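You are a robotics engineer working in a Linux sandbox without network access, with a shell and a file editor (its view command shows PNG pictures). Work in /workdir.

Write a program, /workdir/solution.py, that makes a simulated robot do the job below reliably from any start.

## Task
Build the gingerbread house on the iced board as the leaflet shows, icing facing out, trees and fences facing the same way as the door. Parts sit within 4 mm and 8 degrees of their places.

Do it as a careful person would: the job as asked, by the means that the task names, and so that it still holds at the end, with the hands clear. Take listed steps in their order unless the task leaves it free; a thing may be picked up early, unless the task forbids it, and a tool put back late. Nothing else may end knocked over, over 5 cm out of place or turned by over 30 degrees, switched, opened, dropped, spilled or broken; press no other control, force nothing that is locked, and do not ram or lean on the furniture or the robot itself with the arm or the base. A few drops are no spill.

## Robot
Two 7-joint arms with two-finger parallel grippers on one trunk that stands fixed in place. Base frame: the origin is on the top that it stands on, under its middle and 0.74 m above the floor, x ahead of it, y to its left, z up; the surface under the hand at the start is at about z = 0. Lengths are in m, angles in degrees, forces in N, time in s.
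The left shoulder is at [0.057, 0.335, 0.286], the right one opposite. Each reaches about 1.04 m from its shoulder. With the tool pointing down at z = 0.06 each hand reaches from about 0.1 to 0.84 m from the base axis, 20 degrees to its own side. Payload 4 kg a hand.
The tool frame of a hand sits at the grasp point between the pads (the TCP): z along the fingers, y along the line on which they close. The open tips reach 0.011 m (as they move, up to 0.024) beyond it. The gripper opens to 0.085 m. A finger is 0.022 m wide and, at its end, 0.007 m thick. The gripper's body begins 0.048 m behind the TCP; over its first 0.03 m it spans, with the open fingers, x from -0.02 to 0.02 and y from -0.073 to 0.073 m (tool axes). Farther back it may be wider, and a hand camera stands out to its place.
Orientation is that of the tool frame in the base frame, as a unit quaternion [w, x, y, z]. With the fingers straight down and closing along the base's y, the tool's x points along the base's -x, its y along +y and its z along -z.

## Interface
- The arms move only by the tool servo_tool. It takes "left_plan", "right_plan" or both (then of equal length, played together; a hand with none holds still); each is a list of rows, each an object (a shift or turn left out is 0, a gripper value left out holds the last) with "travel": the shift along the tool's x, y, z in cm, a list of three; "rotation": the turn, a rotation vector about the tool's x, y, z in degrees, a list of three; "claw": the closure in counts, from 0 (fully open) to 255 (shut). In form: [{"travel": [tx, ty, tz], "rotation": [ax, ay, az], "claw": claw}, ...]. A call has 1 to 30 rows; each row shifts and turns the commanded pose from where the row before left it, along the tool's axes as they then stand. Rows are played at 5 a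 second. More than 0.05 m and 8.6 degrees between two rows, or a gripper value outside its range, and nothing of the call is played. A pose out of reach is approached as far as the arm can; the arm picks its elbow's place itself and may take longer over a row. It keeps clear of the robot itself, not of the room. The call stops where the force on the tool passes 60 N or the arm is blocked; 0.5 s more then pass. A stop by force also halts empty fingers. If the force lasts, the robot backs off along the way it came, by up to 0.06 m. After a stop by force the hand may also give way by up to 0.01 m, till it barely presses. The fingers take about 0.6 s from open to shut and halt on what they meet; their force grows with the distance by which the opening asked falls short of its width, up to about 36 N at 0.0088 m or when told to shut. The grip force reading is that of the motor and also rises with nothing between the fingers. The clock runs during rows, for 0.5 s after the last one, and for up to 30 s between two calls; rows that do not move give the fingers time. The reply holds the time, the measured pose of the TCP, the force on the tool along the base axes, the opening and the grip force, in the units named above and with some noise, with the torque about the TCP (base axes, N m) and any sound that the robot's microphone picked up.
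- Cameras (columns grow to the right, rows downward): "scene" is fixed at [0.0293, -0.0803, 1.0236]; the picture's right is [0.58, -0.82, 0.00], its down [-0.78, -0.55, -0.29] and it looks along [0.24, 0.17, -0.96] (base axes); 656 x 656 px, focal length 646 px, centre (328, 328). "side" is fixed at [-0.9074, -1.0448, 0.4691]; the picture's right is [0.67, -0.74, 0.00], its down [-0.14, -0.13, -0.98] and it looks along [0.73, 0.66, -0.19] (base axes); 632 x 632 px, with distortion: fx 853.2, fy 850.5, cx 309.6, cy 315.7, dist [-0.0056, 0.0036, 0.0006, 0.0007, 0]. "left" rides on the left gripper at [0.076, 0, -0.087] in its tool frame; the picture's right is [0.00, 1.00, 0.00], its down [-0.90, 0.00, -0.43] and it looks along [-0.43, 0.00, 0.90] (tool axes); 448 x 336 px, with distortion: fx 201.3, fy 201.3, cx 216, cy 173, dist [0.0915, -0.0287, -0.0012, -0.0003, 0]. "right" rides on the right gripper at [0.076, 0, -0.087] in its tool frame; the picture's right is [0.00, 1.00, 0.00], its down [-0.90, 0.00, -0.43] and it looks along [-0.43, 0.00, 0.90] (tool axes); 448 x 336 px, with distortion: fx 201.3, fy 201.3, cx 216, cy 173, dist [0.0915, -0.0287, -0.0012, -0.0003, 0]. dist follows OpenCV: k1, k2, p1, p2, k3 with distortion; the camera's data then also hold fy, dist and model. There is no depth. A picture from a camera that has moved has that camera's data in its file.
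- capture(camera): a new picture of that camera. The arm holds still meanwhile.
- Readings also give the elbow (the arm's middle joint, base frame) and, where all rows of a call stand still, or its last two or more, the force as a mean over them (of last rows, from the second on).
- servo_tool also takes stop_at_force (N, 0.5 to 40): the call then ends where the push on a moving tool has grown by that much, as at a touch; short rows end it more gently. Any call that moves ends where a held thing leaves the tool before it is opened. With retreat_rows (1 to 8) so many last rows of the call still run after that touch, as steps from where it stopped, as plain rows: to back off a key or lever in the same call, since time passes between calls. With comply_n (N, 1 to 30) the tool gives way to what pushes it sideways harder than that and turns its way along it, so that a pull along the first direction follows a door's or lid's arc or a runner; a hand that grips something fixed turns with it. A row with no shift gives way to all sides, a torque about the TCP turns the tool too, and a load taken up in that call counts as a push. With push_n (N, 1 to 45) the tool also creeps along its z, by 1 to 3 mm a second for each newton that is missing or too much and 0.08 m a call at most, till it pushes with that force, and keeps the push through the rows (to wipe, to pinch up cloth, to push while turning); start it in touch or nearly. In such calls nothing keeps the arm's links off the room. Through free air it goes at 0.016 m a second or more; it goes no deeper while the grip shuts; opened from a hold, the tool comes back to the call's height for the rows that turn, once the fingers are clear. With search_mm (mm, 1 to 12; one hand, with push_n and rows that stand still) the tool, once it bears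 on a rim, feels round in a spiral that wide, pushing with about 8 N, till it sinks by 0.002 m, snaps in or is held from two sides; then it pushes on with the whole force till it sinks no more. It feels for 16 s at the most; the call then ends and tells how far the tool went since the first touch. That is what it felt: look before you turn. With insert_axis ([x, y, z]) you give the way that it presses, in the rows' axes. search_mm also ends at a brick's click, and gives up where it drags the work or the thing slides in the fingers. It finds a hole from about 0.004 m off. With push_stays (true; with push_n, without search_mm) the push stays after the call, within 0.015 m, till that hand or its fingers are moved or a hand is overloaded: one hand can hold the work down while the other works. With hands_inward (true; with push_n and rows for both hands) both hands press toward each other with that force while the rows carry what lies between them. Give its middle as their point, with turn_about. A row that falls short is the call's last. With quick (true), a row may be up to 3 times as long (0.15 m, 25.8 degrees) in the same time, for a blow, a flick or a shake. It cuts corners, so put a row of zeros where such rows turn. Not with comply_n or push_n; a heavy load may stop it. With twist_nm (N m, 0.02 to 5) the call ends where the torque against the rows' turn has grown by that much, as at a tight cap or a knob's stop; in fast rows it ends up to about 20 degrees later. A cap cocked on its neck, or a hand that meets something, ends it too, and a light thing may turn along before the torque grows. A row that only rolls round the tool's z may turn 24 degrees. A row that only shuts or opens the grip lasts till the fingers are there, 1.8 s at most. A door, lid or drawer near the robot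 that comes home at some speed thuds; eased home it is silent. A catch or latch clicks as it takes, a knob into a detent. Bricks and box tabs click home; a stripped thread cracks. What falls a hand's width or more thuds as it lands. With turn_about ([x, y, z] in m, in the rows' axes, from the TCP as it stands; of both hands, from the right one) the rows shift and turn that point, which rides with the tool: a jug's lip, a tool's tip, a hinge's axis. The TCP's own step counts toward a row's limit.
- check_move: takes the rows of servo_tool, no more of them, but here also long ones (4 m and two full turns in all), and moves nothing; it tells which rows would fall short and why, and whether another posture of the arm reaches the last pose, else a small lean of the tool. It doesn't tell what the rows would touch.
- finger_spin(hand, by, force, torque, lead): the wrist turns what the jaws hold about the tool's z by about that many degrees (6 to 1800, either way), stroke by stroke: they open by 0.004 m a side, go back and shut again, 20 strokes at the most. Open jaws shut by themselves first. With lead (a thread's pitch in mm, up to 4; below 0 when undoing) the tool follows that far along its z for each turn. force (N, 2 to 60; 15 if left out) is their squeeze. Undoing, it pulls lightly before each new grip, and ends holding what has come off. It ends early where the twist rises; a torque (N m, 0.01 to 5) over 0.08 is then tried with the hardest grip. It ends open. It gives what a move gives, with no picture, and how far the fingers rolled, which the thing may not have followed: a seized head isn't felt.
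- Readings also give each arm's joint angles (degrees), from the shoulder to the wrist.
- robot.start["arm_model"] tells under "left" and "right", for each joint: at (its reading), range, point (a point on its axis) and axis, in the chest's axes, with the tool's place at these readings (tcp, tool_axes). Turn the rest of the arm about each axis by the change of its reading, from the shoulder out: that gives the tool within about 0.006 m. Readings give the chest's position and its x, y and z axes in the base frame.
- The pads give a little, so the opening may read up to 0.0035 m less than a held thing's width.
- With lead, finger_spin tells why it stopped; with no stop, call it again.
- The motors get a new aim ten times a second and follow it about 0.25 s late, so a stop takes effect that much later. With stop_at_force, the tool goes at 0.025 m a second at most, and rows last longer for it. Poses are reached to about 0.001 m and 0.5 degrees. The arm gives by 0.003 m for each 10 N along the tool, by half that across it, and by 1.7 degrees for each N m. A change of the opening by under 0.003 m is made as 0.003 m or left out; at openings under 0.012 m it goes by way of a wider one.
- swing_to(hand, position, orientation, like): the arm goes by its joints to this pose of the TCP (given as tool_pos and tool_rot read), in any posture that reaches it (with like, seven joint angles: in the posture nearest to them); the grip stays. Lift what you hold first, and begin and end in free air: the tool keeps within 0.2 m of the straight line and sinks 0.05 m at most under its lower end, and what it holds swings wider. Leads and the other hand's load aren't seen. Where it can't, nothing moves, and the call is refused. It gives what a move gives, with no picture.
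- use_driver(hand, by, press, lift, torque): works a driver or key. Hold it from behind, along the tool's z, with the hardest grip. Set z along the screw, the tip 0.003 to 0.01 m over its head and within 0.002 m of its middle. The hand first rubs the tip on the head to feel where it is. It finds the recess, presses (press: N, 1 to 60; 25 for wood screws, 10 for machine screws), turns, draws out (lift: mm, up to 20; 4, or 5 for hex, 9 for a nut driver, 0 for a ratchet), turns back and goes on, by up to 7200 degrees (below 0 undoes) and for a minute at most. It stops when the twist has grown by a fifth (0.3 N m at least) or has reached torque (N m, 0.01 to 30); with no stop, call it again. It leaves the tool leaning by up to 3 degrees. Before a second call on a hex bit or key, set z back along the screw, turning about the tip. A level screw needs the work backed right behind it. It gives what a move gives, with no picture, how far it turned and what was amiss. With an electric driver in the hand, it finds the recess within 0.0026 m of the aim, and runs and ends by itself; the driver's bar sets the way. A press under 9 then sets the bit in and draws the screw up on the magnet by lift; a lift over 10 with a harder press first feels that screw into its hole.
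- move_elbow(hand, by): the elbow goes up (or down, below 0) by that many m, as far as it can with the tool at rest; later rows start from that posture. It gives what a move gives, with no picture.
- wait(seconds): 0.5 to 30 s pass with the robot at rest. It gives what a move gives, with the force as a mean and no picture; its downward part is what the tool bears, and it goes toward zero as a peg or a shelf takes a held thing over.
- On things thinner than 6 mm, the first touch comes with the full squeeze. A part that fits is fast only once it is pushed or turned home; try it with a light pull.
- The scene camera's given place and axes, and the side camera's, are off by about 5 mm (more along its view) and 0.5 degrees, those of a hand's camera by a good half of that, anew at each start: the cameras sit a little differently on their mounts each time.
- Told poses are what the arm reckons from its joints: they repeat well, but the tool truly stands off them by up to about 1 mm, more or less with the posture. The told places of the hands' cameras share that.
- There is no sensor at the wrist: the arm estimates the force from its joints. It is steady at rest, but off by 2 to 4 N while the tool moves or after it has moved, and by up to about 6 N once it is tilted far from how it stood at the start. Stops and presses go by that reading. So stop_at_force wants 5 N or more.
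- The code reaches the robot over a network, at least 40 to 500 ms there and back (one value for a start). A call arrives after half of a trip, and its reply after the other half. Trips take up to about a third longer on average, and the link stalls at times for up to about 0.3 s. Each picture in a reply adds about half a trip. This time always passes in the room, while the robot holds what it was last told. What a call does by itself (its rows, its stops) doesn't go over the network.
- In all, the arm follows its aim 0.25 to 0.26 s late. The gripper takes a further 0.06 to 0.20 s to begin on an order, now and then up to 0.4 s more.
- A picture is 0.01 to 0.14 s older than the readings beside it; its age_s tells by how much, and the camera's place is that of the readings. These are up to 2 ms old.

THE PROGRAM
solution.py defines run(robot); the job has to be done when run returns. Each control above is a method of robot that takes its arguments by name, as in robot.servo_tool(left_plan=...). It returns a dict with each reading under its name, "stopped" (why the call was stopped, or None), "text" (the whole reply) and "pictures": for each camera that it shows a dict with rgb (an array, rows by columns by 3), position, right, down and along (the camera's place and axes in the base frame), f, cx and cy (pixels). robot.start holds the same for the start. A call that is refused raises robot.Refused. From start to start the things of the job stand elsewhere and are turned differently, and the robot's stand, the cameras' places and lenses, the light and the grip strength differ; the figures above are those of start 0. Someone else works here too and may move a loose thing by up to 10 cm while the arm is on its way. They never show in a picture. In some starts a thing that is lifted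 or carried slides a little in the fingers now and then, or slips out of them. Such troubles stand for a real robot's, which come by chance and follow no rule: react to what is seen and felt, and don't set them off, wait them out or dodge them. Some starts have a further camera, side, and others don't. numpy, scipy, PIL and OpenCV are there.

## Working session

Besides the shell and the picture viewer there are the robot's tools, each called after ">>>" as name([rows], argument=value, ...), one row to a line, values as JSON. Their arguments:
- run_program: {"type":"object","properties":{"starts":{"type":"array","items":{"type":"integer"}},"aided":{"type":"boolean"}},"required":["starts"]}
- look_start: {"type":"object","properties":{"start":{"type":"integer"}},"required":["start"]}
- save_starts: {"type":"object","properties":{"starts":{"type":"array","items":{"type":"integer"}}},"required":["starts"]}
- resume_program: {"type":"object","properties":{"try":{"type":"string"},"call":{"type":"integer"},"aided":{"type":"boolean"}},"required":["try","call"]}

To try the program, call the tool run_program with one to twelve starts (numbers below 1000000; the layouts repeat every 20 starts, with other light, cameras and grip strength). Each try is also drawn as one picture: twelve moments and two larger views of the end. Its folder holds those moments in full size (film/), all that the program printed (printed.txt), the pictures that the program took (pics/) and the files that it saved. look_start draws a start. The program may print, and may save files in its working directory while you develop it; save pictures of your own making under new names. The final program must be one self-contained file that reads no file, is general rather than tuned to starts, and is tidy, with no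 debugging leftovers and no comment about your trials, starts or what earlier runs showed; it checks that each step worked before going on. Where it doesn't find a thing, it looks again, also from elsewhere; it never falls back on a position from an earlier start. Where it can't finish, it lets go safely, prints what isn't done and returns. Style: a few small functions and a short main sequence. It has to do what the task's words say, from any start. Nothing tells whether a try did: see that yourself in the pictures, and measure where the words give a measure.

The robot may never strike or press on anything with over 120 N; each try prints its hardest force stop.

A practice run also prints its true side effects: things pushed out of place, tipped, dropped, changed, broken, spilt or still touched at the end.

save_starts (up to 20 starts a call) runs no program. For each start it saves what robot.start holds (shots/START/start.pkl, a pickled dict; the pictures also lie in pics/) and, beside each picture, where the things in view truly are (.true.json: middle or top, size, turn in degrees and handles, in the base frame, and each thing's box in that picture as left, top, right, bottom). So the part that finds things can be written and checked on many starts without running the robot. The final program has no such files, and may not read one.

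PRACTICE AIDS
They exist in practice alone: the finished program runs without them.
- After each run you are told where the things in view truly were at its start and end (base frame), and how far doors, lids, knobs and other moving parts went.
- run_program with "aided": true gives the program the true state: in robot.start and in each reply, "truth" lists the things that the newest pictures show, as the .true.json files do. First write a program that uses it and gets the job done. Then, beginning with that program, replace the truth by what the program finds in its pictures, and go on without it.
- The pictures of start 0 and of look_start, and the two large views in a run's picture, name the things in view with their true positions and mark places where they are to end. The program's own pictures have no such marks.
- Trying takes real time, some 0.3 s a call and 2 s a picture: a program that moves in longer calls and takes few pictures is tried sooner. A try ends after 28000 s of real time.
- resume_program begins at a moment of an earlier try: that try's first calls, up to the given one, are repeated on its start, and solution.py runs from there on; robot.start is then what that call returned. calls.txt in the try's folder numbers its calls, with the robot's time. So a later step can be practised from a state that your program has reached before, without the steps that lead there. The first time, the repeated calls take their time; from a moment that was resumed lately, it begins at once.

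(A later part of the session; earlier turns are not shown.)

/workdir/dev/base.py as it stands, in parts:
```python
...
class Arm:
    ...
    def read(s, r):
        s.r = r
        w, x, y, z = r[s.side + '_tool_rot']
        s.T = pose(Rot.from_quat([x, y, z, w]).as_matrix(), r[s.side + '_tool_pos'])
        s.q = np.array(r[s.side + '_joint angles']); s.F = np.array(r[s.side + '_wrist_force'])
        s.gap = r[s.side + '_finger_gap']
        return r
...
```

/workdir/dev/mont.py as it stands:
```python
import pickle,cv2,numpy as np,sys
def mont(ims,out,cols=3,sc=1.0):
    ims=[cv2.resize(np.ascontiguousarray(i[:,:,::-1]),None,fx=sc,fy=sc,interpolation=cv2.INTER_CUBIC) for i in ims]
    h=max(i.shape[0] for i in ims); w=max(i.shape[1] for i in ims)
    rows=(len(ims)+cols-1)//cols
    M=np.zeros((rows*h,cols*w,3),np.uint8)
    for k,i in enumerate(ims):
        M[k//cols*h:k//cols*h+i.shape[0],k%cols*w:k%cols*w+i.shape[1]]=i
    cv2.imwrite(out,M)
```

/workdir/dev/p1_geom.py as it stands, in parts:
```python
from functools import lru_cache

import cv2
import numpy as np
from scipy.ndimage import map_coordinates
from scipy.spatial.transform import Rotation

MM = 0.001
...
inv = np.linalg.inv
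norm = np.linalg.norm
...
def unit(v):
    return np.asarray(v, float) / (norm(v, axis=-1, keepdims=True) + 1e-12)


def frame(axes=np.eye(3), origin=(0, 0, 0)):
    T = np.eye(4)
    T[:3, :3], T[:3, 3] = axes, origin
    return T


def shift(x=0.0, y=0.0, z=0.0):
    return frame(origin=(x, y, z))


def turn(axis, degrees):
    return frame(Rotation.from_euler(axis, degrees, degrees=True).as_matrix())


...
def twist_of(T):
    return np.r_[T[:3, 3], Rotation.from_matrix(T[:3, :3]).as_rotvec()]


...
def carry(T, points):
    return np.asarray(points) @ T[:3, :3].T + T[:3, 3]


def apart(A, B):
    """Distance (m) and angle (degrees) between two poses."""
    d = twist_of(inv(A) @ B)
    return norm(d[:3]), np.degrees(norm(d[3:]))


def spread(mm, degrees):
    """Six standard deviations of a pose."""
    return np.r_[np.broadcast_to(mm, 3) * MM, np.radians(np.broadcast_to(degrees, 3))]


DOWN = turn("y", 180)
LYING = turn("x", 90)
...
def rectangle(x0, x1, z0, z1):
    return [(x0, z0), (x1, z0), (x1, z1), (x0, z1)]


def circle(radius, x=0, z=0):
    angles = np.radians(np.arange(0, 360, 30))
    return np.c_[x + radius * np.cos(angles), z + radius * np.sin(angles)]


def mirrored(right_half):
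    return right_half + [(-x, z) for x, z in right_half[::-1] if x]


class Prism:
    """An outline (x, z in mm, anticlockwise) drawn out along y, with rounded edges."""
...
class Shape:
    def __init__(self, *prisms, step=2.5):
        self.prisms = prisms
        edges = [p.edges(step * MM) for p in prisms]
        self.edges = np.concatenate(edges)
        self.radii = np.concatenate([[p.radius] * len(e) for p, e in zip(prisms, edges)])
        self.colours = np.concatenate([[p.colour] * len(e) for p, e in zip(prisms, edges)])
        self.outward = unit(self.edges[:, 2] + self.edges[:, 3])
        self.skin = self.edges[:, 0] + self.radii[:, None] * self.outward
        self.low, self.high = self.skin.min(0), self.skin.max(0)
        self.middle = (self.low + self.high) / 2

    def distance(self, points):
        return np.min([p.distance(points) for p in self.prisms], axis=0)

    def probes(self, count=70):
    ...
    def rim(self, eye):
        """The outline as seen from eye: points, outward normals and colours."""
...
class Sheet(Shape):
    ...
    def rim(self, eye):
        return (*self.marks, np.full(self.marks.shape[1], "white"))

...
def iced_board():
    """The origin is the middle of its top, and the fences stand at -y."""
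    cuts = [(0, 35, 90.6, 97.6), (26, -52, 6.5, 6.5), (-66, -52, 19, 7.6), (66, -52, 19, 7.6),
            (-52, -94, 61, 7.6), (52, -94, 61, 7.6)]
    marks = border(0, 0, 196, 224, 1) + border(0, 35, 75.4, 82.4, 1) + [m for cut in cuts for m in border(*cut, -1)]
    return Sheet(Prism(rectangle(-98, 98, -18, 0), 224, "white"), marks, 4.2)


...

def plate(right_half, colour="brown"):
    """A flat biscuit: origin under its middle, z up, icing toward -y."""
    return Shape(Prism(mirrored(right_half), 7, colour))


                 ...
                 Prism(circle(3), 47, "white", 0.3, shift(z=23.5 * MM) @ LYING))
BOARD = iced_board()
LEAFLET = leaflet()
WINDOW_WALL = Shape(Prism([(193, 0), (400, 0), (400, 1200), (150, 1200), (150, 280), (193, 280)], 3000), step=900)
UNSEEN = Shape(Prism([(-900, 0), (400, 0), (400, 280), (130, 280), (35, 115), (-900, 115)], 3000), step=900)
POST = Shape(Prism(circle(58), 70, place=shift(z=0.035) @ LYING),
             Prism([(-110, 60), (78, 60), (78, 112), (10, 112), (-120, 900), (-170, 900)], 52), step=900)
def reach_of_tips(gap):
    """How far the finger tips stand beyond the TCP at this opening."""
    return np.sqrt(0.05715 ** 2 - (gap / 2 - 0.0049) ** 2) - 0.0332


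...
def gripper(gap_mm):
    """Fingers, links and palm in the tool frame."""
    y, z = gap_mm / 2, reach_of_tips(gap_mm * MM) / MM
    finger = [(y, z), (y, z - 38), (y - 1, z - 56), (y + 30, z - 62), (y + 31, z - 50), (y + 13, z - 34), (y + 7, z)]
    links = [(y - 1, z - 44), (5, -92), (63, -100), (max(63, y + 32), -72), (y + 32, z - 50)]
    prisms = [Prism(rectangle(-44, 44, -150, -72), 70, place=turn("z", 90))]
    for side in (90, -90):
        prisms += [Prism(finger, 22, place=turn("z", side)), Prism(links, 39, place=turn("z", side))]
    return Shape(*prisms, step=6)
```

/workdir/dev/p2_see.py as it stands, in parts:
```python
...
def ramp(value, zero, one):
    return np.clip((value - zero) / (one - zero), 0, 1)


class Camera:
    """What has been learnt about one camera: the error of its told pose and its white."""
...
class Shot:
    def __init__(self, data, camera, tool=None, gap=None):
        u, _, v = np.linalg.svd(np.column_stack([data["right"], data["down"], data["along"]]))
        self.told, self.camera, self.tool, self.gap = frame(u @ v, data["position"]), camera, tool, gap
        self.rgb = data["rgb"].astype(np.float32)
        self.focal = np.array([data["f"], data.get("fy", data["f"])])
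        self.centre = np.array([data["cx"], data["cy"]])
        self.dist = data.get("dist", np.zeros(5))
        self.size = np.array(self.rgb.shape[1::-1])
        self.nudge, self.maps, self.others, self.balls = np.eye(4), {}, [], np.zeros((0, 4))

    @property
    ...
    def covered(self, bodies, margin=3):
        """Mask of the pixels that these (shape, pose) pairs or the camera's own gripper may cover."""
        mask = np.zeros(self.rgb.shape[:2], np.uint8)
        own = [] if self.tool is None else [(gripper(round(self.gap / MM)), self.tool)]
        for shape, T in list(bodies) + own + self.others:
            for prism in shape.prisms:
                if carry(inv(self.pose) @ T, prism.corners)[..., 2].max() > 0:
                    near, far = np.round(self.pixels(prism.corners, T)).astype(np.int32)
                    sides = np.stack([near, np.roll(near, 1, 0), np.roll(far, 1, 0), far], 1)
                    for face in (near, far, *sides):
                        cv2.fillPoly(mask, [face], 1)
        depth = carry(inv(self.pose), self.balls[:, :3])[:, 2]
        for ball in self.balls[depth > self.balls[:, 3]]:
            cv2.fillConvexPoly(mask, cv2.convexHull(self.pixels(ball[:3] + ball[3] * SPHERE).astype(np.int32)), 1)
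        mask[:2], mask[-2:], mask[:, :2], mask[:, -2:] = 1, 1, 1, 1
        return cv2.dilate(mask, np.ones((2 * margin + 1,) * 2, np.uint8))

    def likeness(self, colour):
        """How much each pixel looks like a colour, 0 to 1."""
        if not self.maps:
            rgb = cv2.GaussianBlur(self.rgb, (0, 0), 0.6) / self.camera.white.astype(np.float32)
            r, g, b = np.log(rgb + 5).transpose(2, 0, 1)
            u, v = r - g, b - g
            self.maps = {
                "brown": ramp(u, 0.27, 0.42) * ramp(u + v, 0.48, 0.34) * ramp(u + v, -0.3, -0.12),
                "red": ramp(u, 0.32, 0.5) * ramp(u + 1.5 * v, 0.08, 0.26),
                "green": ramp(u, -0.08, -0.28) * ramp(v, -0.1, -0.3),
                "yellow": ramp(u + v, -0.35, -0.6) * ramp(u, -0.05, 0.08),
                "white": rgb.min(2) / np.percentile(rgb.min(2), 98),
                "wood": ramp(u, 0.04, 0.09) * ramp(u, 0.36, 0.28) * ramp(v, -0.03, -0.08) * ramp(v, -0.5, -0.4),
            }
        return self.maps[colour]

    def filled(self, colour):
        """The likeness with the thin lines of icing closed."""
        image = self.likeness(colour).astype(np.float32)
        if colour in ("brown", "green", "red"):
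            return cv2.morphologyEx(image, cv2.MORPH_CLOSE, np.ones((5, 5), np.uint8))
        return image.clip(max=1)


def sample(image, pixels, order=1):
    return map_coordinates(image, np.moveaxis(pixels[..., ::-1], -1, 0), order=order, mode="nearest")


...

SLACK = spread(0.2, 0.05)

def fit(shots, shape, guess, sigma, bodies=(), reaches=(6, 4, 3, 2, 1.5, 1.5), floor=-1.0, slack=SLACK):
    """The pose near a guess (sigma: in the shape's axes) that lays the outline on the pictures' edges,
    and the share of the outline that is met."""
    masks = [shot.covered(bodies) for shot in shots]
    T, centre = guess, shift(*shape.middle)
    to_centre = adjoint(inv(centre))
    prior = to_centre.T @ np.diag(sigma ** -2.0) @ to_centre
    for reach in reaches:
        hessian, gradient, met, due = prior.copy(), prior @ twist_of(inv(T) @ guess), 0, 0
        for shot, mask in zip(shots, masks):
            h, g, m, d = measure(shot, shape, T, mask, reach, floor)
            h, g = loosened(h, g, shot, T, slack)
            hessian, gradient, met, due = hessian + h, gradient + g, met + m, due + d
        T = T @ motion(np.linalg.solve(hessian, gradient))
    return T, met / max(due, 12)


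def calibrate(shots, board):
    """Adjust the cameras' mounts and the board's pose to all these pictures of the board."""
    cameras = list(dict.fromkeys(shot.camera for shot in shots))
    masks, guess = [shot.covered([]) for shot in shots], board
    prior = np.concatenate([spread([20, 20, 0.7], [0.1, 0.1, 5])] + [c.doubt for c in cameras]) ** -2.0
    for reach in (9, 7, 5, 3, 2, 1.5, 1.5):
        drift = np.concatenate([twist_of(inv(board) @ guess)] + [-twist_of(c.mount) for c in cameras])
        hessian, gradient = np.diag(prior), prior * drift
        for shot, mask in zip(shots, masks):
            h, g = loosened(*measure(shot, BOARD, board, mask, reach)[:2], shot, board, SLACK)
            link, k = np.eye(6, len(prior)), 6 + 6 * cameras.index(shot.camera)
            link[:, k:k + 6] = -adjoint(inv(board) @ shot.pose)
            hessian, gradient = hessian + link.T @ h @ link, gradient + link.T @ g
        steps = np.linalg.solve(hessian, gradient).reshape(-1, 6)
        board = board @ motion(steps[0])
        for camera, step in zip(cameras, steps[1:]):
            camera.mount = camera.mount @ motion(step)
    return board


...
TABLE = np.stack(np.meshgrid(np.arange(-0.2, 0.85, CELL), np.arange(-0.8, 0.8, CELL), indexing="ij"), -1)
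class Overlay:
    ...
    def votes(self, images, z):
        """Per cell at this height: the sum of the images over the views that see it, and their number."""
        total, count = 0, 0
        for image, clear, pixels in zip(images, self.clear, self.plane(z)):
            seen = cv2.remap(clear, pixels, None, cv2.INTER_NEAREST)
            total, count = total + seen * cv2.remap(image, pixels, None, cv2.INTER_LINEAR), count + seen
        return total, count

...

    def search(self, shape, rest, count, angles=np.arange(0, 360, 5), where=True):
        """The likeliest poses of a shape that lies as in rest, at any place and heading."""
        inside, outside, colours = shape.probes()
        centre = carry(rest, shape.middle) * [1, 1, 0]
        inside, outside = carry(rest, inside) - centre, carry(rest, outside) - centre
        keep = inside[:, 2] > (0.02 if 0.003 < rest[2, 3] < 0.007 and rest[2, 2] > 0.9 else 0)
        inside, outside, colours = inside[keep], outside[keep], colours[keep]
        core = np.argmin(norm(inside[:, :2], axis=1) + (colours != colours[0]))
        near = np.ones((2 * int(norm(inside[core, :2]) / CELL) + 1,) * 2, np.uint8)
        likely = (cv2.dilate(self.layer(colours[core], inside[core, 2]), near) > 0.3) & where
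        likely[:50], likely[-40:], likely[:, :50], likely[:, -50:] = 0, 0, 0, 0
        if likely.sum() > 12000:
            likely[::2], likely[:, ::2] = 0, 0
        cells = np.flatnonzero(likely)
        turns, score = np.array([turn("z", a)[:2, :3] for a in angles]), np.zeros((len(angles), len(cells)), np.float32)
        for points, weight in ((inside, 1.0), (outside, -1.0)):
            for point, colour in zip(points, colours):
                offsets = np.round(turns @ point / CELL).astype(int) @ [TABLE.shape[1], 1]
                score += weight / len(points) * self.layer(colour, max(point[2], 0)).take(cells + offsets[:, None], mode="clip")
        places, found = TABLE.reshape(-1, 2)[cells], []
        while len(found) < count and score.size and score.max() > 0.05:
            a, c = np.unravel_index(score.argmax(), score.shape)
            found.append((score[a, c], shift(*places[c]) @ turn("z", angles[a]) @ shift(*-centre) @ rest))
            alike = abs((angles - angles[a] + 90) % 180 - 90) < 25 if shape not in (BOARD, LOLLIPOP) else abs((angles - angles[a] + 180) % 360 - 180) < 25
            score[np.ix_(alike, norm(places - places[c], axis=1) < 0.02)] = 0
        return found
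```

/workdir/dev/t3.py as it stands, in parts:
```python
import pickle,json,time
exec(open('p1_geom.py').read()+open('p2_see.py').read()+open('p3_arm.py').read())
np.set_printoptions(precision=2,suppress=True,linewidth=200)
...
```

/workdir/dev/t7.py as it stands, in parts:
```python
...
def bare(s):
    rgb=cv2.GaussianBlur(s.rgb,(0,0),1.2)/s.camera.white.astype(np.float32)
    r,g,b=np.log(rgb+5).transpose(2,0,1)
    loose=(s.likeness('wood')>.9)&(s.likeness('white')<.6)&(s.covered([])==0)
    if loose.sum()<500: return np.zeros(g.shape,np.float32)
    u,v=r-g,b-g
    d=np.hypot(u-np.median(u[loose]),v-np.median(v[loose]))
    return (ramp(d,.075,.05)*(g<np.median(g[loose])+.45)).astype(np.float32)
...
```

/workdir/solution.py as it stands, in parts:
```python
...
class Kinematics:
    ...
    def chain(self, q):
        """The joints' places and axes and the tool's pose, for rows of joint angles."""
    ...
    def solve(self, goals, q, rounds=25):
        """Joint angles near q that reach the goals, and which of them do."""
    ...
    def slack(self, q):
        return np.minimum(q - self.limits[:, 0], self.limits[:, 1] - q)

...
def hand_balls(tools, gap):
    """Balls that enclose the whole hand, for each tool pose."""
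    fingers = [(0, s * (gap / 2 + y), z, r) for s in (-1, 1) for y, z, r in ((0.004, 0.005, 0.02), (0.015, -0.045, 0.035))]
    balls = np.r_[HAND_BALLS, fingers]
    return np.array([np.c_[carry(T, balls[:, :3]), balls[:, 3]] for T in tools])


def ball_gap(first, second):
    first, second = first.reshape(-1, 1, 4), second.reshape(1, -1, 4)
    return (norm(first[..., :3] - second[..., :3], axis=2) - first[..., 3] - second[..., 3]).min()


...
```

```bash
cd /workdir/dev; mkdir -p old; cp p?_*.py lib.py dbg.py old/
python - <<'EOF'
s=open('p1_geom.py').read()
s=s.replace('''from functools import lru_cache

import cv2
import numpy as np
from scipy.ndimage import map_coordinates
''','''from dataclasses import dataclass
from functools import lru_cache

import cv2
import numpy as np
from scipy.ndimage import map_coordinates
from scipy.spatial import cKDTree
''')
s=s.replace('''        self.middle = (self.low + self.high) / 2

    def distance(self, points):
        return np.min([p.distance(points) for p in self.prisms], axis=0)
''','''        self.middle, self.colour = (self.low + self.high) / 2, prisms[0].colour

    def distance(self, points):
        return np.min([p.distance(points) for p in self.prisms], axis=0)

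    def filling(self, step, depth=0.0):
        """A grid of points that lie at least this deep inside."""
        counts = np.round((self.high - self.low) / step).clip(1).astype(int)
        grid = self.low + (np.indices(counts).reshape(3, -1).T + 0.5) / counts * (self.high - self.low)
        return grid[self.distance(grid) < -depth]
''')
a=s.index('def plate(right_half'); b=s.index('BOARD = iced_board()')
s=s[:a]+'''class Part(Shape):
    """A kind of piece, with its origin under its middle and z up as it stands in the house.

    holds: where the pads may go (x, z), the turn of the closing axis from y, and the width there;
    leans: how far the tool may lean about that axis; floor: the finger tips stay above it;
    sunk: how deep it sits in the board; rest: how it stands or lies at first. Lengths in mm.
    """

    def __init__(self, name, prisms, holds, leans=(0, 15, 30), floor=0.0, sunk=0.0, rest=np.eye(4)):
        super().__init__(*prisms)
        self.name, self.holds, self.leans, self.rest = name, holds, leans, rest
        self.floor, self.sunk, self.flat = floor * MM, sunk * MM, len(prisms) == 1 and sunk > 0


def plate(name, right_half, holds, colour="brown"):
    """A flat biscuit that stands in a rack, with its icing toward -y."""
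    return Part(name, [Prism(mirrored(right_half), 7, colour)], [(x, z, 0, 7) for x, z in holds],
                floor=15, sunk=12, rest=shift(z=6 * MM))


def gumdrop(x, colour):
    return Prism(np.r_[circle(9, x, 15)[:7], circle(9, x, 9)[6:], [(x + 9, 9)]], 18, colour, 8.6)


GABLE = plate("gable", [(45, 0), (45, 46), (56.5, 56.5), (61.3, 62.2), (56.6, 66.2), (52, 61), (0, 104.7)], [(0, 82)])
WALL = plate("wall", [(41, 0), (41, 64)], [(0, 48)])
TREE = plate("tree", [(9, 0), (9, 18), (21, 18), (14, 35), (16, 35), (9, 51), (11, 51), (0, 70)], [(0, 48)], "green")
FENCE = plate("fence", [(30, 0), (30, 33), (24, 38), (18, 33), (12, 38), (6, 33), (0, 38)], [(0, 28), (-9, 28), (9, 28)])
SLAB = Part("roof slab", [Prism(rectangle(-59, 59, 0, 7), 66, "brown"), gumdrop(-42, "yellow"), gumdrop(0, "red"),
                          gumdrop(42, "yellow")], [(0, 4, 0, 66)], (0, 15, 30, 45), floor=1.5)
CHIMNEY = Part("chimney", [Prism([(0, 13), (16, 0), (16, 38), (-16, 38), (-16, 0)], 22, "red")],
               [(0, 27, 0, 22), (0, 27, 90, 32)], (0, 15, 30, 45), floor=16)
LOLLIPOP = Part("lollipop", [Prism(circle(11, 0, 57), 22, "red", 10.5),
                             Prism(circle(3), 47, "white", 0.3, shift(z=23.5 * MM) @ LYING)],
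                [(0, 57, 0, 22)], (30, 45, 60, 72), sunk=12, rest=shift(z=11 * MM) @ turn("y", 82) @ shift(z=-57 * MM))
'''+s[b:]
s=s.replace('''    return Shape(*prisms, step=6)''','''    shape = Shape(*prisms, step=7)
    shape.skin = np.r_[shape.skin, shape.filling(0.013)]
    shape.skin = shape.skin[shape.skin[:, 2] > -0.105]
    return shape


@dataclass(eq=False)
class Body:
    shape: Shape
    pose: np.ndarray

    @property
    def middle(self):
        return carry(self.pose, self.shape.middle)''')
open('p1_geom.py','w').write(s)

s=open('p2_see.py').read()
s=s.replace('''        """Mask of the pixels that these (shape, pose) pairs or the camera's own gripper may cover."""
        mask = np.zeros(self.rgb.shape[:2], np.uint8)
        own = [] if self.tool is None else [(gripper(round(self.gap / MM)), self.tool)]
        for shape, T in list(bodies) + own + self.others:
            for prism in shape.prisms:
                if carry(inv(self.pose) @ T, prism.corners)[..., 2].max() > 0:
                    near, far = np.round(self.pixels(prism.corners, T)).astype(np.int32)
''','''        """Mask of the pixels that these bodies or the robot may cover."""
        mask = np.zeros(self.rgb.shape[:2], np.uint8)
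        for body in list(bodies) + self.hands:
            for prism in body.shape.prisms:
                if carry(inv(self.pose) @ body.pose, prism.corners)[..., 2].max() > 0:
                    near, far = np.round(self.pixels(prism.corners, body.pose)).astype(np.int32)
''')
s=s.replace('''    def __init__(self, data, camera, tool=None, gap=None):
        u, _, v = np.linalg.svd(np.column_stack([data["right"], data["down"], data["along"]]))
        self.told, self.camera, self.tool, self.gap = frame(u @ v, data["position"]), camera, tool, gap
''','''    """A picture, with the grippers (bodies) and arm links (balls) as they stood."""

    def __init__(self, data, camera, hands, balls):
        u, _, v = np.linalg.svd(np.column_stack([data["right"], data["down"], data["along"]]))
        self.told, self.camera, self.hands, self.balls = frame(u @ v, data["position"]), camera, hands, balls
''')
s=s.replace('''        self.size = np.array(self.rgb.shape[1::-1])
        self.nudge, self.maps, self.others, self.balls = np.eye(4), {}, [], np.zeros((0, 4))
''','''        self.nudge, self.maps = np.eye(4), {}
''')
s=s.replace('''    def likeness(self, colour):''','''    def hiding(self, shape, T, bodies):
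        """Mask of where a shape's outline may be hidden, or lost against its own colour."""
        eye = self.pose[:3, 3]
        reach = norm(carry(T, shape.skin) - eye, axis=1).max()
        return self.covered([b for b in bodies if b.shape.colour == shape.colour or norm(b.middle - eye) < reach])

    def likeness(self, colour):''')
s=s.replace('''    def filled(self, colour):''','''    def bare(self):
        """How much each pixel looks like the bare table."""
        r, g, b = np.log(cv2.GaussianBlur(self.rgb, (0, 0), 1.2) + 5).transpose(2, 0, 1)
        wood = (self.likeness("wood") > 0.9) & (self.likeness("white") < 0.6) & (self.covered([]) == 0)
        if wood.sum() < 500:
            return self.likeness("wood").astype(np.float32)
        off = np.hypot(r - g - np.median((r - g)[wood]), b - g - np.median((b - g)[wood]))
        return (ramp(off, 0.075, 0.05) * (g < np.median(g[wood]) + 0.45)).astype(np.float32)

    def filled(self, colour):''')
s=s.replace("masks = [shot.covered(bodies) for shot in shots]\n    T, centre","masks = [shot.hiding(shape, guess, bodies) for shot in shots]\n    T, centre")
s=s.replace("SLACK = spread(0.2, 0.05)","SLACK = spread(0.3, 0.06)")
s=s.replace('''def search(self, shape, rest, count, angles=np.arange(0, 360, 5), where=True):''','''def clutter(self):
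        """Points up to a hand's height at which most of the views do not see the bare table."""
        images, points, standing = [shot.bare() for shot in self.shots], [], True
        for z in np.arange(0.006, 0.11, 0.012):
            total, count = self.votes(images, z)
            standing = standing & (total < 0.4 * count)
            solid = cv2.morphologyEx(standing.astype(np.uint8), cv2.MORPH_OPEN, np.ones((4, 4), np.uint8))[::2, ::2] > 0
            points.append(np.insert(TABLE[::2, ::2][solid], 2, z, 1))
        return np.concatenate(points)

    def search(self, shape, rest, count, floor=0.0, angles=np.arange(0, 360, 5), where=True):''')
s=s.replace("keep = inside[:, 2] > (0.02 if 0.003 < rest[2, 3] < 0.007 and rest[2, 2] > 0.9 else 0)","keep = inside[:, 2] > floor")
s=s.replace('''            found.append((score[a, c], shift(*places[c]) @ turn("z", angles[a]) @ shift(*-centre) @ rest))
            alike = abs((angles - angles[a] + 90) % 180 - 90) < 25 if shape not in (BOARD, LOLLIPOP) else abs((angles - angles[a] + 180) % 360 - 180) < 25
''','''            found.append(shift(*places[c]) @ turn("z", angles[a]) @ shift(*-centre) @ rest)
            period = 360 if shape in (BOARD, LOLLIPOP) else 180
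            alike = abs((angles - angles[a] + period / 2) % period - period / 2) < 25
''')
s=s.replace('''def calibrate(shots, board):''','''def best_fit(shots, shape, guesses, sigma, bodies=(), **options):
    """The best fitting pose from several first guesses, and the share of its outline that is met."""
    fits = [fit(shots, shape, T, sigma, bodies, **options) for T in guesses]
    return max(fits, key=lambda found: found[1], default=(None, 0.0))


def face_colours(shot, piece, bodies):
    """Of the face that a flat piece shows: whether it is the -y one, whether it is iced, and whether it has a red door."""
    eye = carry(inv(piece.pose), shot.pose[:3, 3])
    points = piece.shape.filling(2 * MM, 2.4 * MM) * [1, 0, 1] + [0, np.sign(eye[1]) * 3.5 * MM, 0]
    pixels = shot.pixels(points, piece.pose)
    nearer = [b for b in bodies if carry(inv(piece.pose), b.middle)[1] * np.sign(eye[1]) > 0.01]
    free = (sample(shot.covered(nearer, 1), pixels, 0) == 0) & (points[:, 2] > piece.shape.floor)
    door = free & (abs(points[:, 0]) < 8 * MM) & (abs(points[:, 2] - 31 * MM) < 9 * MM)
    icing = (sample(shot.likeness(piece.shape.colour), pixels[free]) < 0.6).sum() / max(free.sum(), 1)
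    red = (sample(shot.likeness("red"), pixels[door]) > 0.5).sum() / max(door.sum(), 1)
    return eye[1] < 0, icing, red, free.mean()


def calibrate(shots, board):''')
open('p2_see.py','w').write(s)
EOF
cat > p3_arm.py <<'EOF'


# ---------------------------------------------------------------- arms

class Trouble(Exception):
    """A step did not go as it should."""


LENS = frame(np.column_stack([[0, 1, 0], unit([-0.902, 0, -0.431]), unit([-0.431, 0, 0.902])]), (0.076, 0, -0.087))
HAND_BALLS = np.array([(0.084, 0, -0.103, 0.03), (0.06, 0, -0.12, 0.025), (-0.04, 0, -0.11, 0.028), (0, 0, -0.12, 0.046),
                       (0.055, 0.025, -0.165, 0.032), (0.055, -0.025, -0.165, 0.032)])
OPEN = 0.085


def between(A, B, count):
    """Poses along the straight line from A to B."""
    spin = twist_of(inv(A) @ B)[3:]
    return np.array([frame(A[:3, :3] @ Rotation.from_rotvec(spin * t).as_matrix(), A[:3, 3] + t * (B - A)[:3, 3])
                     for t in np.arange(1, count + 1) / count])


def viewpoint(target, distance, heading, tilt, roll):
    """The tool pose whose camera looks at a point toward a heading, tilted from straight down."""
    sight = turn("z", heading) @ turn("y", -tilt) @ DOWN @ turn("z", 90 + roll) @ shift(z=-distance)
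    return shift(*target) @ sight @ turn("x", -13) @ inv(LENS)


EOF
sed -n '/^class Kinematics/,/^class Room/p' old/p3_arm.py | sed '$d' >> p3_arm.py
cat >> p3_arm.py <<'EOF'
class Room:
    """Where everything is known to stand. Travelling hands keep out of unseen, as loose things may be anywhere in it."""

    def __init__(self):
        self.fixed, self.loose, self.built = [Body(POST, np.eye(4))], [], []
        self.board = self.unseen = self.clutter = None

    def pieces(self, but=None):
        return [piece for piece in self.loose + self.built if piece is not but]

    def bodies(self, but=None):
        return [body for body in self.fixed + [self.board] if body] + self.pieces(but)

    def move_board(self, pose):
        for piece in self.built:
            piece.pose = pose @ inv(self.board.pose) @ piece.pose
        self.board.pose = pose

    def off_clutter(self, balls):
        """Each ball's distance from the things that are seen but not known."""
        return self.clutter.query(balls[:, :3], distance_upper_bound=0.12)[0] - balls[:, 3] - 0.005

    def clearance(self, balls, travelling=False):
        """The least distance between these balls and anything in the room."""
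        if travelling or self.clutter is None:
            return distance_from(self.bodies() + [self.unseen] * bool(self.unseen), balls)
        return min(distance_from(self.bodies(), balls), self.off_clutter(balls).min())


def distance_from(bodies, balls, table=True):
    """The least distance, up to 0.05 m, between balls and these bodies or the table."""
    least = min(0.05, (balls[:, 2] - balls[:, 3]).min() if table else 1)
    for body in bodies:
        local = carry(inv(body.pose), balls[:, :3])
        near = norm(np.maximum(body.shape.low - local, local - body.shape.high).clip(0), axis=1) - balls[:, 3] < least
        if near.any():
            least = min(least, (body.shape.distance(local[near]) - balls[near, 3]).min())
    return least


class Arm:
    def __init__(self, robot, side, room):
        self.robot, self.side, self.room = robot, side, room
        self.kin = Kinematics(robot.start["arm_model"][side], np.array(robot.start["chest position"]))
        self.stand = np.array([(*self.kin.points[0, :2], z, 0.055) for z in np.arange(0, 0.3, 0.05)])
        self.camera, self.other, self.load = Camera(spread(3, 0.4)), None, None
        self.note(robot.start)
        self.aim = self.tool

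    def note(self, reply):
        w, x, y, z = reply[self.side + "_tool_rot"]
        self.tool = frame(Rotation.from_quat([x, y, z, w]).as_matrix(), reply[self.side + "_tool_pos"])
        self.q, self.gap = np.array(reply[self.side + "_joint angles"]), reply[self.side + "_finger_gap"]
        self.grip = reply[self.side + "_finger_force"]
        self.reply = reply  # DEV
        heard(self)  # DEV
        return reply["stopped"]

    def hand(self):
        return Body(gripper(round(self.gap / MM)), self.tool)

    def bulk(self):
        """Balls that enclose this arm, its stand and its hand as they are now."""
        return np.r_[self.stand, self.kin.balls(self.q[None])[0], hand_balls([self.tool], self.gap)[0]]

    def outline(self, tools, q, gap):
        """Balls on the arm and the gripper at these poses, with a margin that grows away from the finger tips."""
        skin = gripper(round(gap / MM)).skin
        margins = 0.05 * (reach_of_tips(gap) - skin[:, 2])
        balls = np.concatenate([self.kin.balls(q), hand_balls(tools, gap)[:, :len(HAND_BALLS)]], 1).reshape(-1, 4)
        return np.concatenate([balls + [0, 0, 0, 0.004]] + [np.c_[carry(T, skin), margins] for T in tools])

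    def off_itself(self, tools, q):
        """The least distance of the hand from its own stand and upper arm at these poses."""
        pairs = zip(hand_balls(tools, self.gap), self.kin.balls(q))
        return min(ball_gap(hand, np.r_[self.stand, links[:7]]) for hand, links in pairs) - 0.005

    def off_other(self, tools, q, more=np.zeros((0, 4))):
        """The least distance from the other arm at these poses."""
        return ball_gap(np.concatenate([self.kin.balls(q), hand_balls(tools, self.gap)], 1), np.r_[self.other.bulk(), more])

    def clearance(self, tools, q, travelling=False, load=None):
        """The least distance of the arm and its load (a body in the tool frame) from the room at these poses."""
        least = min(self.room.clearance(self.outline(tools, q, self.gap), travelling), self.off_itself(tools, q))
        if load:
            points = np.concatenate([carry(T @ load.pose, load.shape.skin[::5]) for T in tools])
            least = min(least, self.room.clearance(np.insert(points, 3, 0.003, 1)))
        return least

    def glide(self, *goals, step=0.04, **options):
        """Move straight through these poses; tells why the move was stopped, if it was."""
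        rows, last = [], self.aim
        for goal in goals:
            distance, angle = apart(last, goal)
            for pose in between(last, goal, int(max(distance / step, angle / 8)) + 1):
                d, last = twist_of(inv(last) @ pose), pose
                rows.append({"travel": (d[:3] * 100).tolist(), "rotation": np.degrees(d[3:]).tolist()})
        for i in range(0, len(rows), 30):
            stopped = self.note(self.robot.servo_tool(**{self.side + "_plan": rows[i:i + 30]}, **options))
            if stopped:
                self.aim = self.tool
                return stopped
        self.aim = goals[-1]
        return None

    def move(self, *goals, **options):
        stopped = self.glide(*goals, **options)
        if stopped:
            raise Trouble(f"the {self.side} arm was stopped: {stopped}")

    def fingers(self, gap):
        self.note(self.robot.servo_tool(**{self.side + "_plan": [{"claw": round(255 * (1 - gap / OPEN))}]}))

    def swing(self, goal, q):
        x, y, z, w = Rotation.from_matrix(goal[:3, :3]).as_quat()
        stopped = self.note(self.robot.swing_to(hand=self.side, position=goal[:3, 3].tolist(),
                                                orientation=[w, x, y, z], like=q.tolist()))
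        self.aim = self.tool if stopped else goal
        if abs(self.q - q).max() > 12: print("LIKE", self.side, self.q, q.round())  # DEV
        if stopped:
            raise Trouble(f"the {self.side} arm was stopped: {stopped}")

    def look(self):
        data = self.robot.capture(camera=self.side)["pictures"][self.side]
        shot = Shot(data, self.camera, [self.hand(), self.other.hand()], np.r_[self.bulk()[:15], self.other.bulk()[:-4]])
        keep(shot, self.side)  # DEV
        return shot

    def follow(self, q, poses):
        """The joint angles at these poses when they are reached one by one from q, or None."""
        way = [q]
        for pose in poses:
            q, reached = self.kin.solve(pose[None], way[-1][None], 10)
            if not reached[0] or self.kin.slack(q).min() < 2:
                return None
            way.append(q[0])
        return np.array(way[1:])

    def route(self, start, q_start, goal, q_goal, load=None, alone=False):
        """The lowest clear way by the joints between two poses, lifted as needed: its poses and joint angles, or None."""
        for height in (0, 0.16, 0.19, 0.22, 0.26, 0.31):
            ends = [shift(z=max(0, height - T[2, 3])) @ T for T in (start, goal)]
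            q = [self.follow(q, [T]) for q, T in zip((q_start, q_goal), ends)]
            if q[0] is not None and q[1] is not None:
                way = np.linspace(q[0][0], q[1][0], 3 + int(abs(q[1] - q[0]).max() / 7))
                tools = self.kin.chain(way)[2]
                tools[[0, -1]] = ends
                wanted = np.clip(self.clearance(tools[[0, -1]], way[[0, -1]], True, load) - 0.004, 0.008, 0.025)
                if (alone or self.off_other(tools, way) > 0.015) and self.clearance(tools, way, True, load) > wanted:
                    return tools, way
        return None

    def travel(self, goal, q):
        """Take the hand and its load to a pose; tells whether there was a way."""
        route = self.route(self.aim, self.q, goal, q, self.load)
        if route is None:
            return False
        tools, way = route
        if apart(self.aim, tools[0])[0] > 0.003:
            self.move(tools[0], step=0.025)
        legs = 1 + int(norm(np.diff(tools[:, :3, 3], axis=0), axis=1).sum() / 0.45)
        try:
            for i in np.linspace(0, len(way) - 1, legs + 1)[1:].astype(int):
                self.swing(tools[i], way[i])
        except self.robot.Refused as refusal:
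            print("REFUSED", refusal, self.q, way[i].round())  # DEV
            return False
        if apart(tools[-1], goal)[0] > 0.001:
            self.move(goal, step=0.025)
        return apart(self.tool, goal)[0] < 0.005

    def go_to_any(self, goals, costs=0.0, keep_off=np.zeros((0, 4))):
        """Go to the handiest of these poses that is clear; tells whether there was one."""
        goals = np.array(goals)
        postures, strain = self.kin.postures(goals)
        total = strain + costs + abs(postures - self.q).max(1) / 150
        for i in np.argsort(total)[:np.isfinite(total).sum()][:150]:
            pose, q = goals[[i]], postures[[i]]
            if self.off_other(pose, q, keep_off) > 0.02 and self.clearance(pose, q) > 0.015 and self.travel(pose[0], q[0]):
                return True
        return False

    def view(self, target, distance, heading, tilt, asides=(0, 25, -25, 60, -60, 120, -120, 180), steep=(1, 0.4)):
        """A picture of a point, from as near to this direction as the room allows, or None."""
        options = np.array([(far, aside, s, roll) for far in (0, 0.05) for aside in asides for s in steep for roll in (0, 90, 180, 270)])
        goals = [viewpoint(target, distance + far, heading + aside, tilt * s, roll) for far, aside, s, roll in options]
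        costs = 20 * options[:, 0] + (abs(options[:, 1]) / 60 + 1 - options[:, 2]) * tilt / 20
        return self.look() if self.go_to_any(goals, costs) else None

    def park(self):
        """Go out to the side, clear of the work and of the other arm."""
        side = np.sign(self.kin.points[0, 1])
        goals = [shift(0.2, 0.6 * side, 0.26) @ turn("z", a) @ DOWN for a in range(0, 360, 45)]
        return apart(self.tool, goals[0])[0] < 0.02 or self.go_to_any(goals)
EOF
cat > p5_plan.py <<'EOF'


# ---------------------------------------------------------------- the leaflet, and how to carry out a step of it

@dataclass(eq=False)
class Step:
    """A piece's seat on the board, the turns that leave it alike, and the ways (from the seat) that lead there."""
    name: str
    part: Part
    seat: np.ndarray
    ways: list
    turns: tuple = (0,)
    door: bool = False


def leaflet_steps():
    def slot(x, y, heading=0):
        return shift(x * MM, y * MM, -12 * MM) @ turn("z", heading)

    def up(mm, heading=0):
        return shift(z=mm * MM) @ turn("z", heading)

    def roof(side):
        return slot(0, 35, 90 - 90 * side) @ shift(52 * MM, 0, 61 * MM) @ turn("y", 40) @ shift(x=-34.2 * MM) @ turn("z", 90)

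    straight = [[up(40), up(18)]]
    aslant = [[up(85, a), up(40, a), up(40), up(18)] for a in (25, -25)]
    sides = (("left", -1), ("right", 1))
    return [Step("door gable", GABLE, slot(0, -10), straight, door=True), Step("window gable", GABLE, slot(0, 80, 180), straight),
            *[Step(f"{name} wall", WALL, slot(41.5 * s, 35, 90 * s), aslant) for name, s in sides],
            *[Step(f"{name} roof slab", SLAB, roof(s), [[up(30), up(10)]], (0, 180)) for name, s in sides],
            Step("chimney", CHIMNEY, slot(0, 35) @ up(100.7), [[up(35), up(8)]], (0, 180)),
            *[Step(f"{name} tree", TREE, slot(66 * s, -52), straight) for name, s in sides],
            Step("lollipop", LOLLIPOP, slot(26, -52), straight, tuple(range(0, 360, 15))),
            *[Step(f"{name} fence", FENCE, slot(52 * s, -94), straight) for name, s in sides]]


@dataclass
class Plan:
    """held: the piece in the tool frame; seat and way as in a step; q_pick and q_entry: joint angles over both places."""
    cost: float
    arm: Arm
    held: np.ndarray
    width: float
    seat: np.ndarray
    way: list
    hover: float = 0.0
    q_pick: np.ndarray = None
    q_seat: np.ndarray = None
    q_entry: np.ndarray = None


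def grasps(piece):
    """The tool poses that take hold of a piece, each with the width there and how awkward it is."""
    part = piece.shape
    for x, z, about, width in part.holds:
        reach = reach_of_tips(width * MM)
        tips = [(a, b * width * MM / 2, reach) for a in (-0.011, 0.011) for b in (-1, 1)]
        for flip in (0, 180):
            for lean in sorted({s * lean for lean in part.leans for s in (1, -1)}):
                G = shift(x * MM, 0, z * MM) @ turn("z", about + flip) @ DOWN @ turn("y", lean) @ shift(z=0.011 - reach)
                G = piece.pose @ shift(z=max(0, part.floor - carry(G, tips)[:, 2].min())) @ G
                if G[2, 2] < -0.45:
                    G = shift(z=max(0, 1.5 * MM - carry(G, tips)[:, 2].min())) @ G
                    yield G, width * MM, abs(x) / 30 + (np.degrees(np.arccos(-G[2, 2].clip(-1))) / 25) ** 2 * (part is not LOLLIPOP)


def opening(width, to_take):
    """How far the fingers open to take a piece, or to let it go."""
    return min(width + (0.016 if to_take else 0.008), 0.08)


def tightness(arm, poses, q, gap, piece):
    """The cost of how near the arm comes to other things at these poses: infinite if it would touch them."""
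    room, balls = arm.room, arm.outline(poses, q, gap)
    free = min(distance_from(room.fixed + room.pieces(piece), balls, False), arm.off_itself(poses, q))
    if min(free, distance_from([room.board], balls)) < 0.4 * MM:
        return np.inf
    return 3 * ramp(free, 0.015, 0) + min(6.0, ramp(room.off_clutter(balls), 0.01, 0).sum() / 40)


def work_out(plan, piece):
    """Complete a plan by the moves at both ends, and add to its cost."""
    arm, room = plan.arm, plan.arm.room
    grasp = piece.pose @ inv(plan.held)
    lowest = carry(grasp, gripper(round(opening(plan.width, True) / MM)).skin)[:, 2].min()
    plan.hover = carry(piece.pose, piece.shape.skin)[:, 2].max() + 0.018 - lowest
    pick = np.array([grasp, shift(z=plan.hover / 2) @ grasp, shift(z=plan.hover) @ grasp])
    place = np.array([room.board.pose @ plan.seat @ T @ inv(plan.held) for T in [np.eye(4)] + plan.way[::-1]])
    q_pick, q_place = arm.follow(plan.q_pick, pick), arm.follow(plan.q_seat, place)
    if q_pick is None or q_place is None:
        plan.cost = np.inf
        return plan
    plan.q_pick, plan.q_entry = q_pick[-1], q_place[-1]
    plan.cost += tightness(arm, place, q_place, opening(plan.width, False), piece)
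    if plan.cost < np.inf:
        plan.cost += tightness(arm, pick, q_pick, opening(plan.width, True), piece)
    return plan


def plans(arms, step, piece):
    """The ways to bring a piece to its seat with one grasp, best first."""
    room, rough = arms[0].room, []
    tools, widths, awkward = map(np.array, zip(*grasps(piece)))
    held = inv(tools) @ piece.pose
    for arm in arms:
        q_pick, pick_cost = arm.kin.postures(tools)
        options = [(i, step.seat @ turn("z", a)) for i in np.flatnonzero(np.isfinite(pick_cost)) for a in step.turns]
        if options:
            q_seat, seat_cost = arm.kin.postures(np.array([room.board.pose @ seat @ inv(held[i]) for i, seat in options]))
            for (i, seat), q, cost in zip(options, q_seat, seat_cost):
                cost += pick_cost[i] + awkward[i] + abs(q - q_pick[i]).max() / 150
                rough += [Plan(cost, arm, held[i], widths[i], seat, way, 0.0, q_pick[i], q) for way in step.ways]
    done = []
    for plan in sorted(rough, key=lambda p: p.cost):
        if plan.cost == np.inf or sum(p.cost < plan.cost for p in done) >= 3:
            break
        done.append(work_out(plan, piece))
    return sorted((p for p in done if p.cost < np.inf), key=lambda p: p.cost)
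EOF
cat > lib.py <<'EOF'
import pickle,json,time,sys,glob
exec(''.join(open('/workdir/dev/'+f).read() for f in ('p1_geom.py','p2_see.py','p3_arm.py','p5_plan.py')))
from mont import mont
np.set_printoptions(precision=2,suppress=True,linewidth=200)
def heard(a): pass
def keep(s,t): return s
def show(T): return '%s ypr %s'%(T[:3,3]*1000,Rotation.from_matrix(T[:3,:3]).as_euler('ZYX',degrees=True))
def draw(shot,items,sc=3,crop=None,mask=None):
    im=cv2.resize(shot.rgb.astype(np.uint8),None,fx=sc,fy=sc,interpolation=cv2.INTER_CUBIC)
    for shape,T in items:
        p=shot.pixels(shape.rim(carry(inv(T),shot.pose[:3,3]))[0],T)
        for q in (p+.5)*sc-.5: cv2.circle(im,tuple(int(round(a*4)) for a in q),3,(0,255,255),-1,cv2.LINE_AA,2)
    if mask is not None:
        m=cv2.resize(mask,None,fx=sc,fy=sc,interpolation=cv2.INTER_NEAREST); im[cv2.Canny(m*255,50,100)>0]=(255,0,255)
    if crop:
        c=(shot.pixels(items[0][0].middle,items[0][1])*sc).astype(int); c=np.clip(c,crop,np.array(im.shape[1::-1])-crop); im=im[c[1]-crop:c[1]+crop,c[0]-crop:c[0]+crop]
    return im
def truth(i):
    seen={}
    for f in glob.glob(f'/workdir/shots/{i%20}/pics/*.true.json'):
        for t in json.load(open(f))['things']: seen[(t['name'],tuple(t['centre']))]=t
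    return list(seen.values())
PARTS={'door gable':GABLE,'window gable':GABLE,'gingerbread wall':WALL,'biscuit tree':TREE,'biscuit fence':FENCE,'roof slab':SLAB,'biscuit chimney':CHIMNEY,'red lollipop':LOLLIPOP}
def truth_pose(t):
    p=PARTS[t['name']]; yaw=t['yaw']+(90 if p is SLAB else 0)
    if p is LOLLIPOP: return shift(*t['centre'][:2])@turn('z',yaw+LOLLI_YAW)@shift(*-carry(p.rest,p.middle)*[1,1,0])@p.rest
    return shift(*t['centre'][:2])@turn('z',yaw)@p.rest
LOLLI_YAW=0
class Fake:
    def __init__(s,i): s.start=pickle.load(open(f'/workdir/shots/{i}/start.pkl','rb'))
def truth_room(i):
    room=Room(); rb=Fake(i); arms=[Arm(rb,s,room) for s in ('left','right')]; arms[0].other,arms[1].other=arms[::-1]
    pts=[np.array([[5,5,5.]])]
    for t in truth(i):
        if t['name']=='gingerbread leaflet':
            leaf=shift(*t['centre'][:2])@turn('z',t['yaw']+90)@shift(x=-.0965)
            room.fixed+=[Body(LEAFLET,leaf),Body(WINDOW_WALL,leaf)]; room.unseen=Body(UNSEEN,leaf)
        elif t['name']=='iced board': room.board=Body(BOARD,shift(*t['centre'][:2],.018)@turn('z',t['yaw']))
        elif t['name'] in PARTS:
            b=Body(PARTS[t['name']],truth_pose(t)); b.door=t['name']=='door gable'; room.loose.append(b)
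        else:
            sz=np.array(t['size']); g=np.stack(np.meshgrid(*[np.arange(-a/2,a/2,d) for a,d in zip(sz,(.006,.006,.012))]),-1).reshape(-1,3)
            pts.append(carry(shift(*t['centre'])@turn('z',t['yaw']),g))
    room.clutter=cKDTree(np.concatenate(pts))
    return room,arms
EOF
cat > t9.py <<'EOF'
exec(open('lib.py').read())
for i in (0,5,9,13):
    room,arms=truth_room(i); b=[p for p in room.loose if p.shape is LOLLIPOP][0]
    d=arms[0].robot.start['pictures']['scene']; s=Shot(d,Camera(1),[],np.zeros((0,4)))
    print([t['yaw'] for t in truth(i) if 'lolli' in t['name']], [ (a,sample(s.likeness('red'),s.pixels(np.array([[0,0,.057]]),shift(*b.middle)@turn('z',a)@shift(*-b.middle)@b.pose))) for a in (0,90,180,270)])
print(len(gripper(20).skin))
EOF
python t9.py
```

```text
[176.0] [(0, array([0.], dtype=float32)), (90, array([0.], dtype=float32)), (180, array([0.], dtype=float32)), (270, array([0.15], dtype=float32))]
[-14.0] [(0, array([0.], dtype=float32)), (90, array([0.], dtype=float32)), (180, array([0.], dtype=float32)), (270, array([1.], dtype=float32))]
[-175.0] [(0, array([0.], dtype=float32)), (90, array([0.], dtype=float32)), (180, array([0.], dtype=float32)), (270, array([1.], dtype=float32))]
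[-103.0] [(0, array([0.], dtype=float32)), (90, array([0.], dtype=float32)), (180, array([0.], dtype=float32)), (270, array([0.], dtype=float32))]
594
```

```bash
cd /workdir/dev; sed -i 's/^LOLLI_YAW=0/LOLLI_YAW=270/' lib.py; cat > t9.py <<'EOF'
exec(open('lib.py').read())
for i in map(int,sys.argv[1:]):
    room,arms=truth_room(i); out='%2d'%i; t0=time.time()
    for step in leaflet_steps():
        cands=[p for p in room.loose if p.shape is step.part and p.door==step.door]
        res=[(plans(arms,step,p),p) for p in cands]
        best=min(res,key=lambda r:r[0][0].cost if r[0] else 99)
        o=' %s:'%step.part.name[:2]
        o+='/'.join('%s%.1f'%(r[0].arm.side[0],r[0].cost) if r else 'XX' for r,_ in res)
        piece=best[1]
        room.loose.remove(piece)
        if best[0]:
            p=best[0][0]; G=piece.pose@inv(p.held); E=room.board.pose@p.seat@p.way[0]@inv(p.held)
            r=p.arm.route(shift(z=p.hover)@G,p.q_pick,E,p.q_entry,Body(piece.shape,p.held),True)
            o+='h%d'%(r[0][0][2,3]*100) if r else 'NOROUTE'
        piece.pose=room.board.pose@step.seat; room.built.append(piece); out+=o
    print(out,'%.0fs'%(time.time()-t0),flush=True)
EOF
(python t9.py 0 1 2 3 4 5 6 7 8 9 > a.txt 2>&1 &  python t9.py 10 11 12 13 14 15 16 17 18 19 > b.txt 2>&1; wait); cat a.txt b.txt
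```

```text
 0 ga:l0.3h15 ga:l0.9h15 wa:l0.7/l0.7h19 wa:l1.2h22 ro:r3.3/r1.9h22 ro:r4.7h19 ch:r0.6h19 tr:r1.8/r1.9h26 tr:r3.7h16 lo:r2.6h19 fe:l3.5/l4.5h19 fe:XX 14s
 1 ga:l0.2h15 ga:l1.2h15 wa:r1.1/l0.6h19 wa:l1.7h22 ro:r0.9/r1.1h22 ro:r4.1h22 ch:r1.2h16 tr:l2.4/l3.3h22 tr:XX lo:XX fe:l6.0/XXNOROUTE fe:XX 6s
 2 ga:l0.2h15 ga:l1.4h15 wa:r1.2/l0.9h19 wa:l2.0h22 ro:r0.8/r1.1h19 ro:r4.8h19 ch:l0.3h19 tr:l2.5/l3.4h22 tr:XX lo:XX fe:l4.7/XXh16 fe:XX 10s
 3 ga:l0.2h15 ga:l0.9h19 wa:l0.5/l0.6h19 wa:r0.9h22 ro:r1.9/r1.4h19 ro:r3.9h19 ch:l0.2h16 tr:r1.9/r1.9h26 tr:r3.1h16 lo:r3.2h21 fe:l4.0/r4.7h19 fe:XX 12s
 4 ga:l0.3h15 ga:l1.2h15 wa:l1.4/r0.4h19 wa:l1.8h22 ro:r2.3/r1.3h19 ro:r4.3h22 ch:l0.8h16 tr:r2.0/r2.2h22 tr:r2.7h16 lo:XX fe:l4.0/r4.6h16 fe:XX 12s
 5 ga:l0.2h15 ga:l0.9h15 wa:l0.7/r0.5h19 wa:l1.1h22 ro:r1.3/r1.3h19 ro:r3.4h22 ch:l0.1h19 tr:r2.4/l2.4h22 tr:r3.1h16 lo:r2.2h26 fe:l3.9/r4.2h16 fe:XX 11s
 6 ga:l0.2h15 ga:l0.9h22 wa:l0.5/l0.6h19 wa:r0.8h22 ro:r1.4/r1.3h19 ro:r3.4h22 ch:l0.2h16 tr:r1.8/r2.0h22 tr:r2.5h16 lo:r3.6h26 fe:l3.7/r4.3h16 fe:XX 10s
 7 ga:r0.3h15 ga:l1.1h22 wa:l1.4/r0.5h19 wa:l1.9h22 ro:l3.2/r2.5h19 ro:r5.3NOROUTE ch:l0.3h16 tr:r1.8/r1.9h26 tr:r2.7h16 lo:r3.0h26 fe:l3.5/r4.4h16 fe:XX 15s
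 8 ga:l0.2h15 ga:l1.0h15 wa:l0.6/l0.5h19 wa:l1.1h22 ro:r1.0/l1.6h19 ro:r3.7h19 ch:r2.0h19 tr:r2.0/r2.1h26 tr:r3.3h16 lo:l2.9h19 fe:r5.1/r5.0h19 fe:XX 12s
 9 ga:l0.2h15 ga:l1.0h22 wa:l0.5/r0.5h19 wa:l1.0h22 ro:r0.9/r1.1h19 ro:r3.2h19 ch:l0.2h19 tr:r1.9/r1.9h26 tr:r2.9h19 lo:r3.0h22 fe:r4.3/r4.3h19 fe:XX 12s
10 ga:l0.2h15 ga:l1.0h15 wa:l0.8/r0.6h19 wa:l1.2h22 ro:r3.2/r1.9h5 ro:r4.3h22 ch:r0.3h16 tr:r1.8/r1.9h22 tr:r2.7h11 lo:r4.6h19 fe:l3.3/l4.1h16 fe:XX 13s
11 ga:l0.3h15 ga:l0.9h15 wa:l0.6/r0.8h19 wa:r1.0h22 ro:l2.5/r1.9h19 ro:l4.7h19 ch:l2.1h16 tr:r2.1/r2.4h22 tr:l3.3h16 lo:r2.8h21 fe:l3.6/l4.9h16 fe:XX 14s
12 ga:l0.8h15 ga:l1.0h22 wa:l1.6/l1.9h19 wa:l1.8h22 ro:l3.3/l2.6h19 ro:r5.8h26 ch:l0.5h16 tr:r1.9/r2.2h22 tr:l1.8h16 lo:XX fe:l4.2/l4.4h16 fe:XX 13s
13 ga:l0.3h19 ga:l0.9h19 wa:l0.5/l0.4h19 wa:l1.2h22 ro:r1.6/r1.1h16 ro:r3.8h26 ch:l1.7h7 tr:r1.8/r2.0h26 tr:r3.3h11 lo:XX fe:r4.4/r4.4h19 fe:XX 12s
14 ga:l0.3h15 ga:l1.1h15 wa:l1.2/r0.7h19 wa:l1.6h22 ro:l3.1/r1.6h19 ro:l5.4h21 ch:r0.2h19 tr:r1.9/r2.2h26 tr:r3.7h16 lo:r4.2NOROUTE fe:l3.9/l5.3h16 fe:XX 14s
15 ga:l0.2h15 ga:l1.1h19 wa:r0.9/r0.5h19 wa:r1.3h22 ro:r1.1/r1.0h19 ro:r3.5h19 ch:l0.9h19 tr:r2.3/r2.6h22 tr:r3.8h16 lo:l3.7h26 fe:l4.5/r5.7h16 fe:XX 13s
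16 ga:l0.2h15 ga:l0.9h19 wa:l0.8/r0.5h19 wa:l1.2h22 ro:r2.0/r1.3h19 ro:r3.9h22 ch:l0.5h16 tr:r1.9/r1.8h26 tr:r2.5h19 lo:l2.8h22 fe:r3.8/r4.0h19 fe:XX 10s
17 ga:l1.0h15 ga:l0.4h22 wa:l1.4/r0.9h22 wa:l0.9h19 ro:r2.4/r1.9h22 ro:r3.3h22 ch:r0.6h16 tr:l2.9/l2.9h19 tr:l3.1h19 lo:XX fe:l4.4/r6.0h16 fe:XX 16s
18 ga:l0.2h15 ga:l1.0h22 wa:l0.6/r0.5h19 wa:l1.1h22 ro:r1.1/l1.2h19 ro:r4.0h19 ch:l0.6h16 tr:r1.9/r2.0h26 tr:r3.4h16 lo:r3.0h19 fe:r4.5/r4.4h22 fe:XX 12s
19 ga:l0.2h15 ga:l0.9h22 wa:l0.5/r0.5h19 wa:l1.2h22 ro:r1.8/r1.3h19 ro:r4.0h26 ch:l0.2h16 tr:r1.8/r1.9h22 tr:r2.6h16 lo:r3.2h19 fe:l3.8/r4.4h16 fe:XX 15s
```

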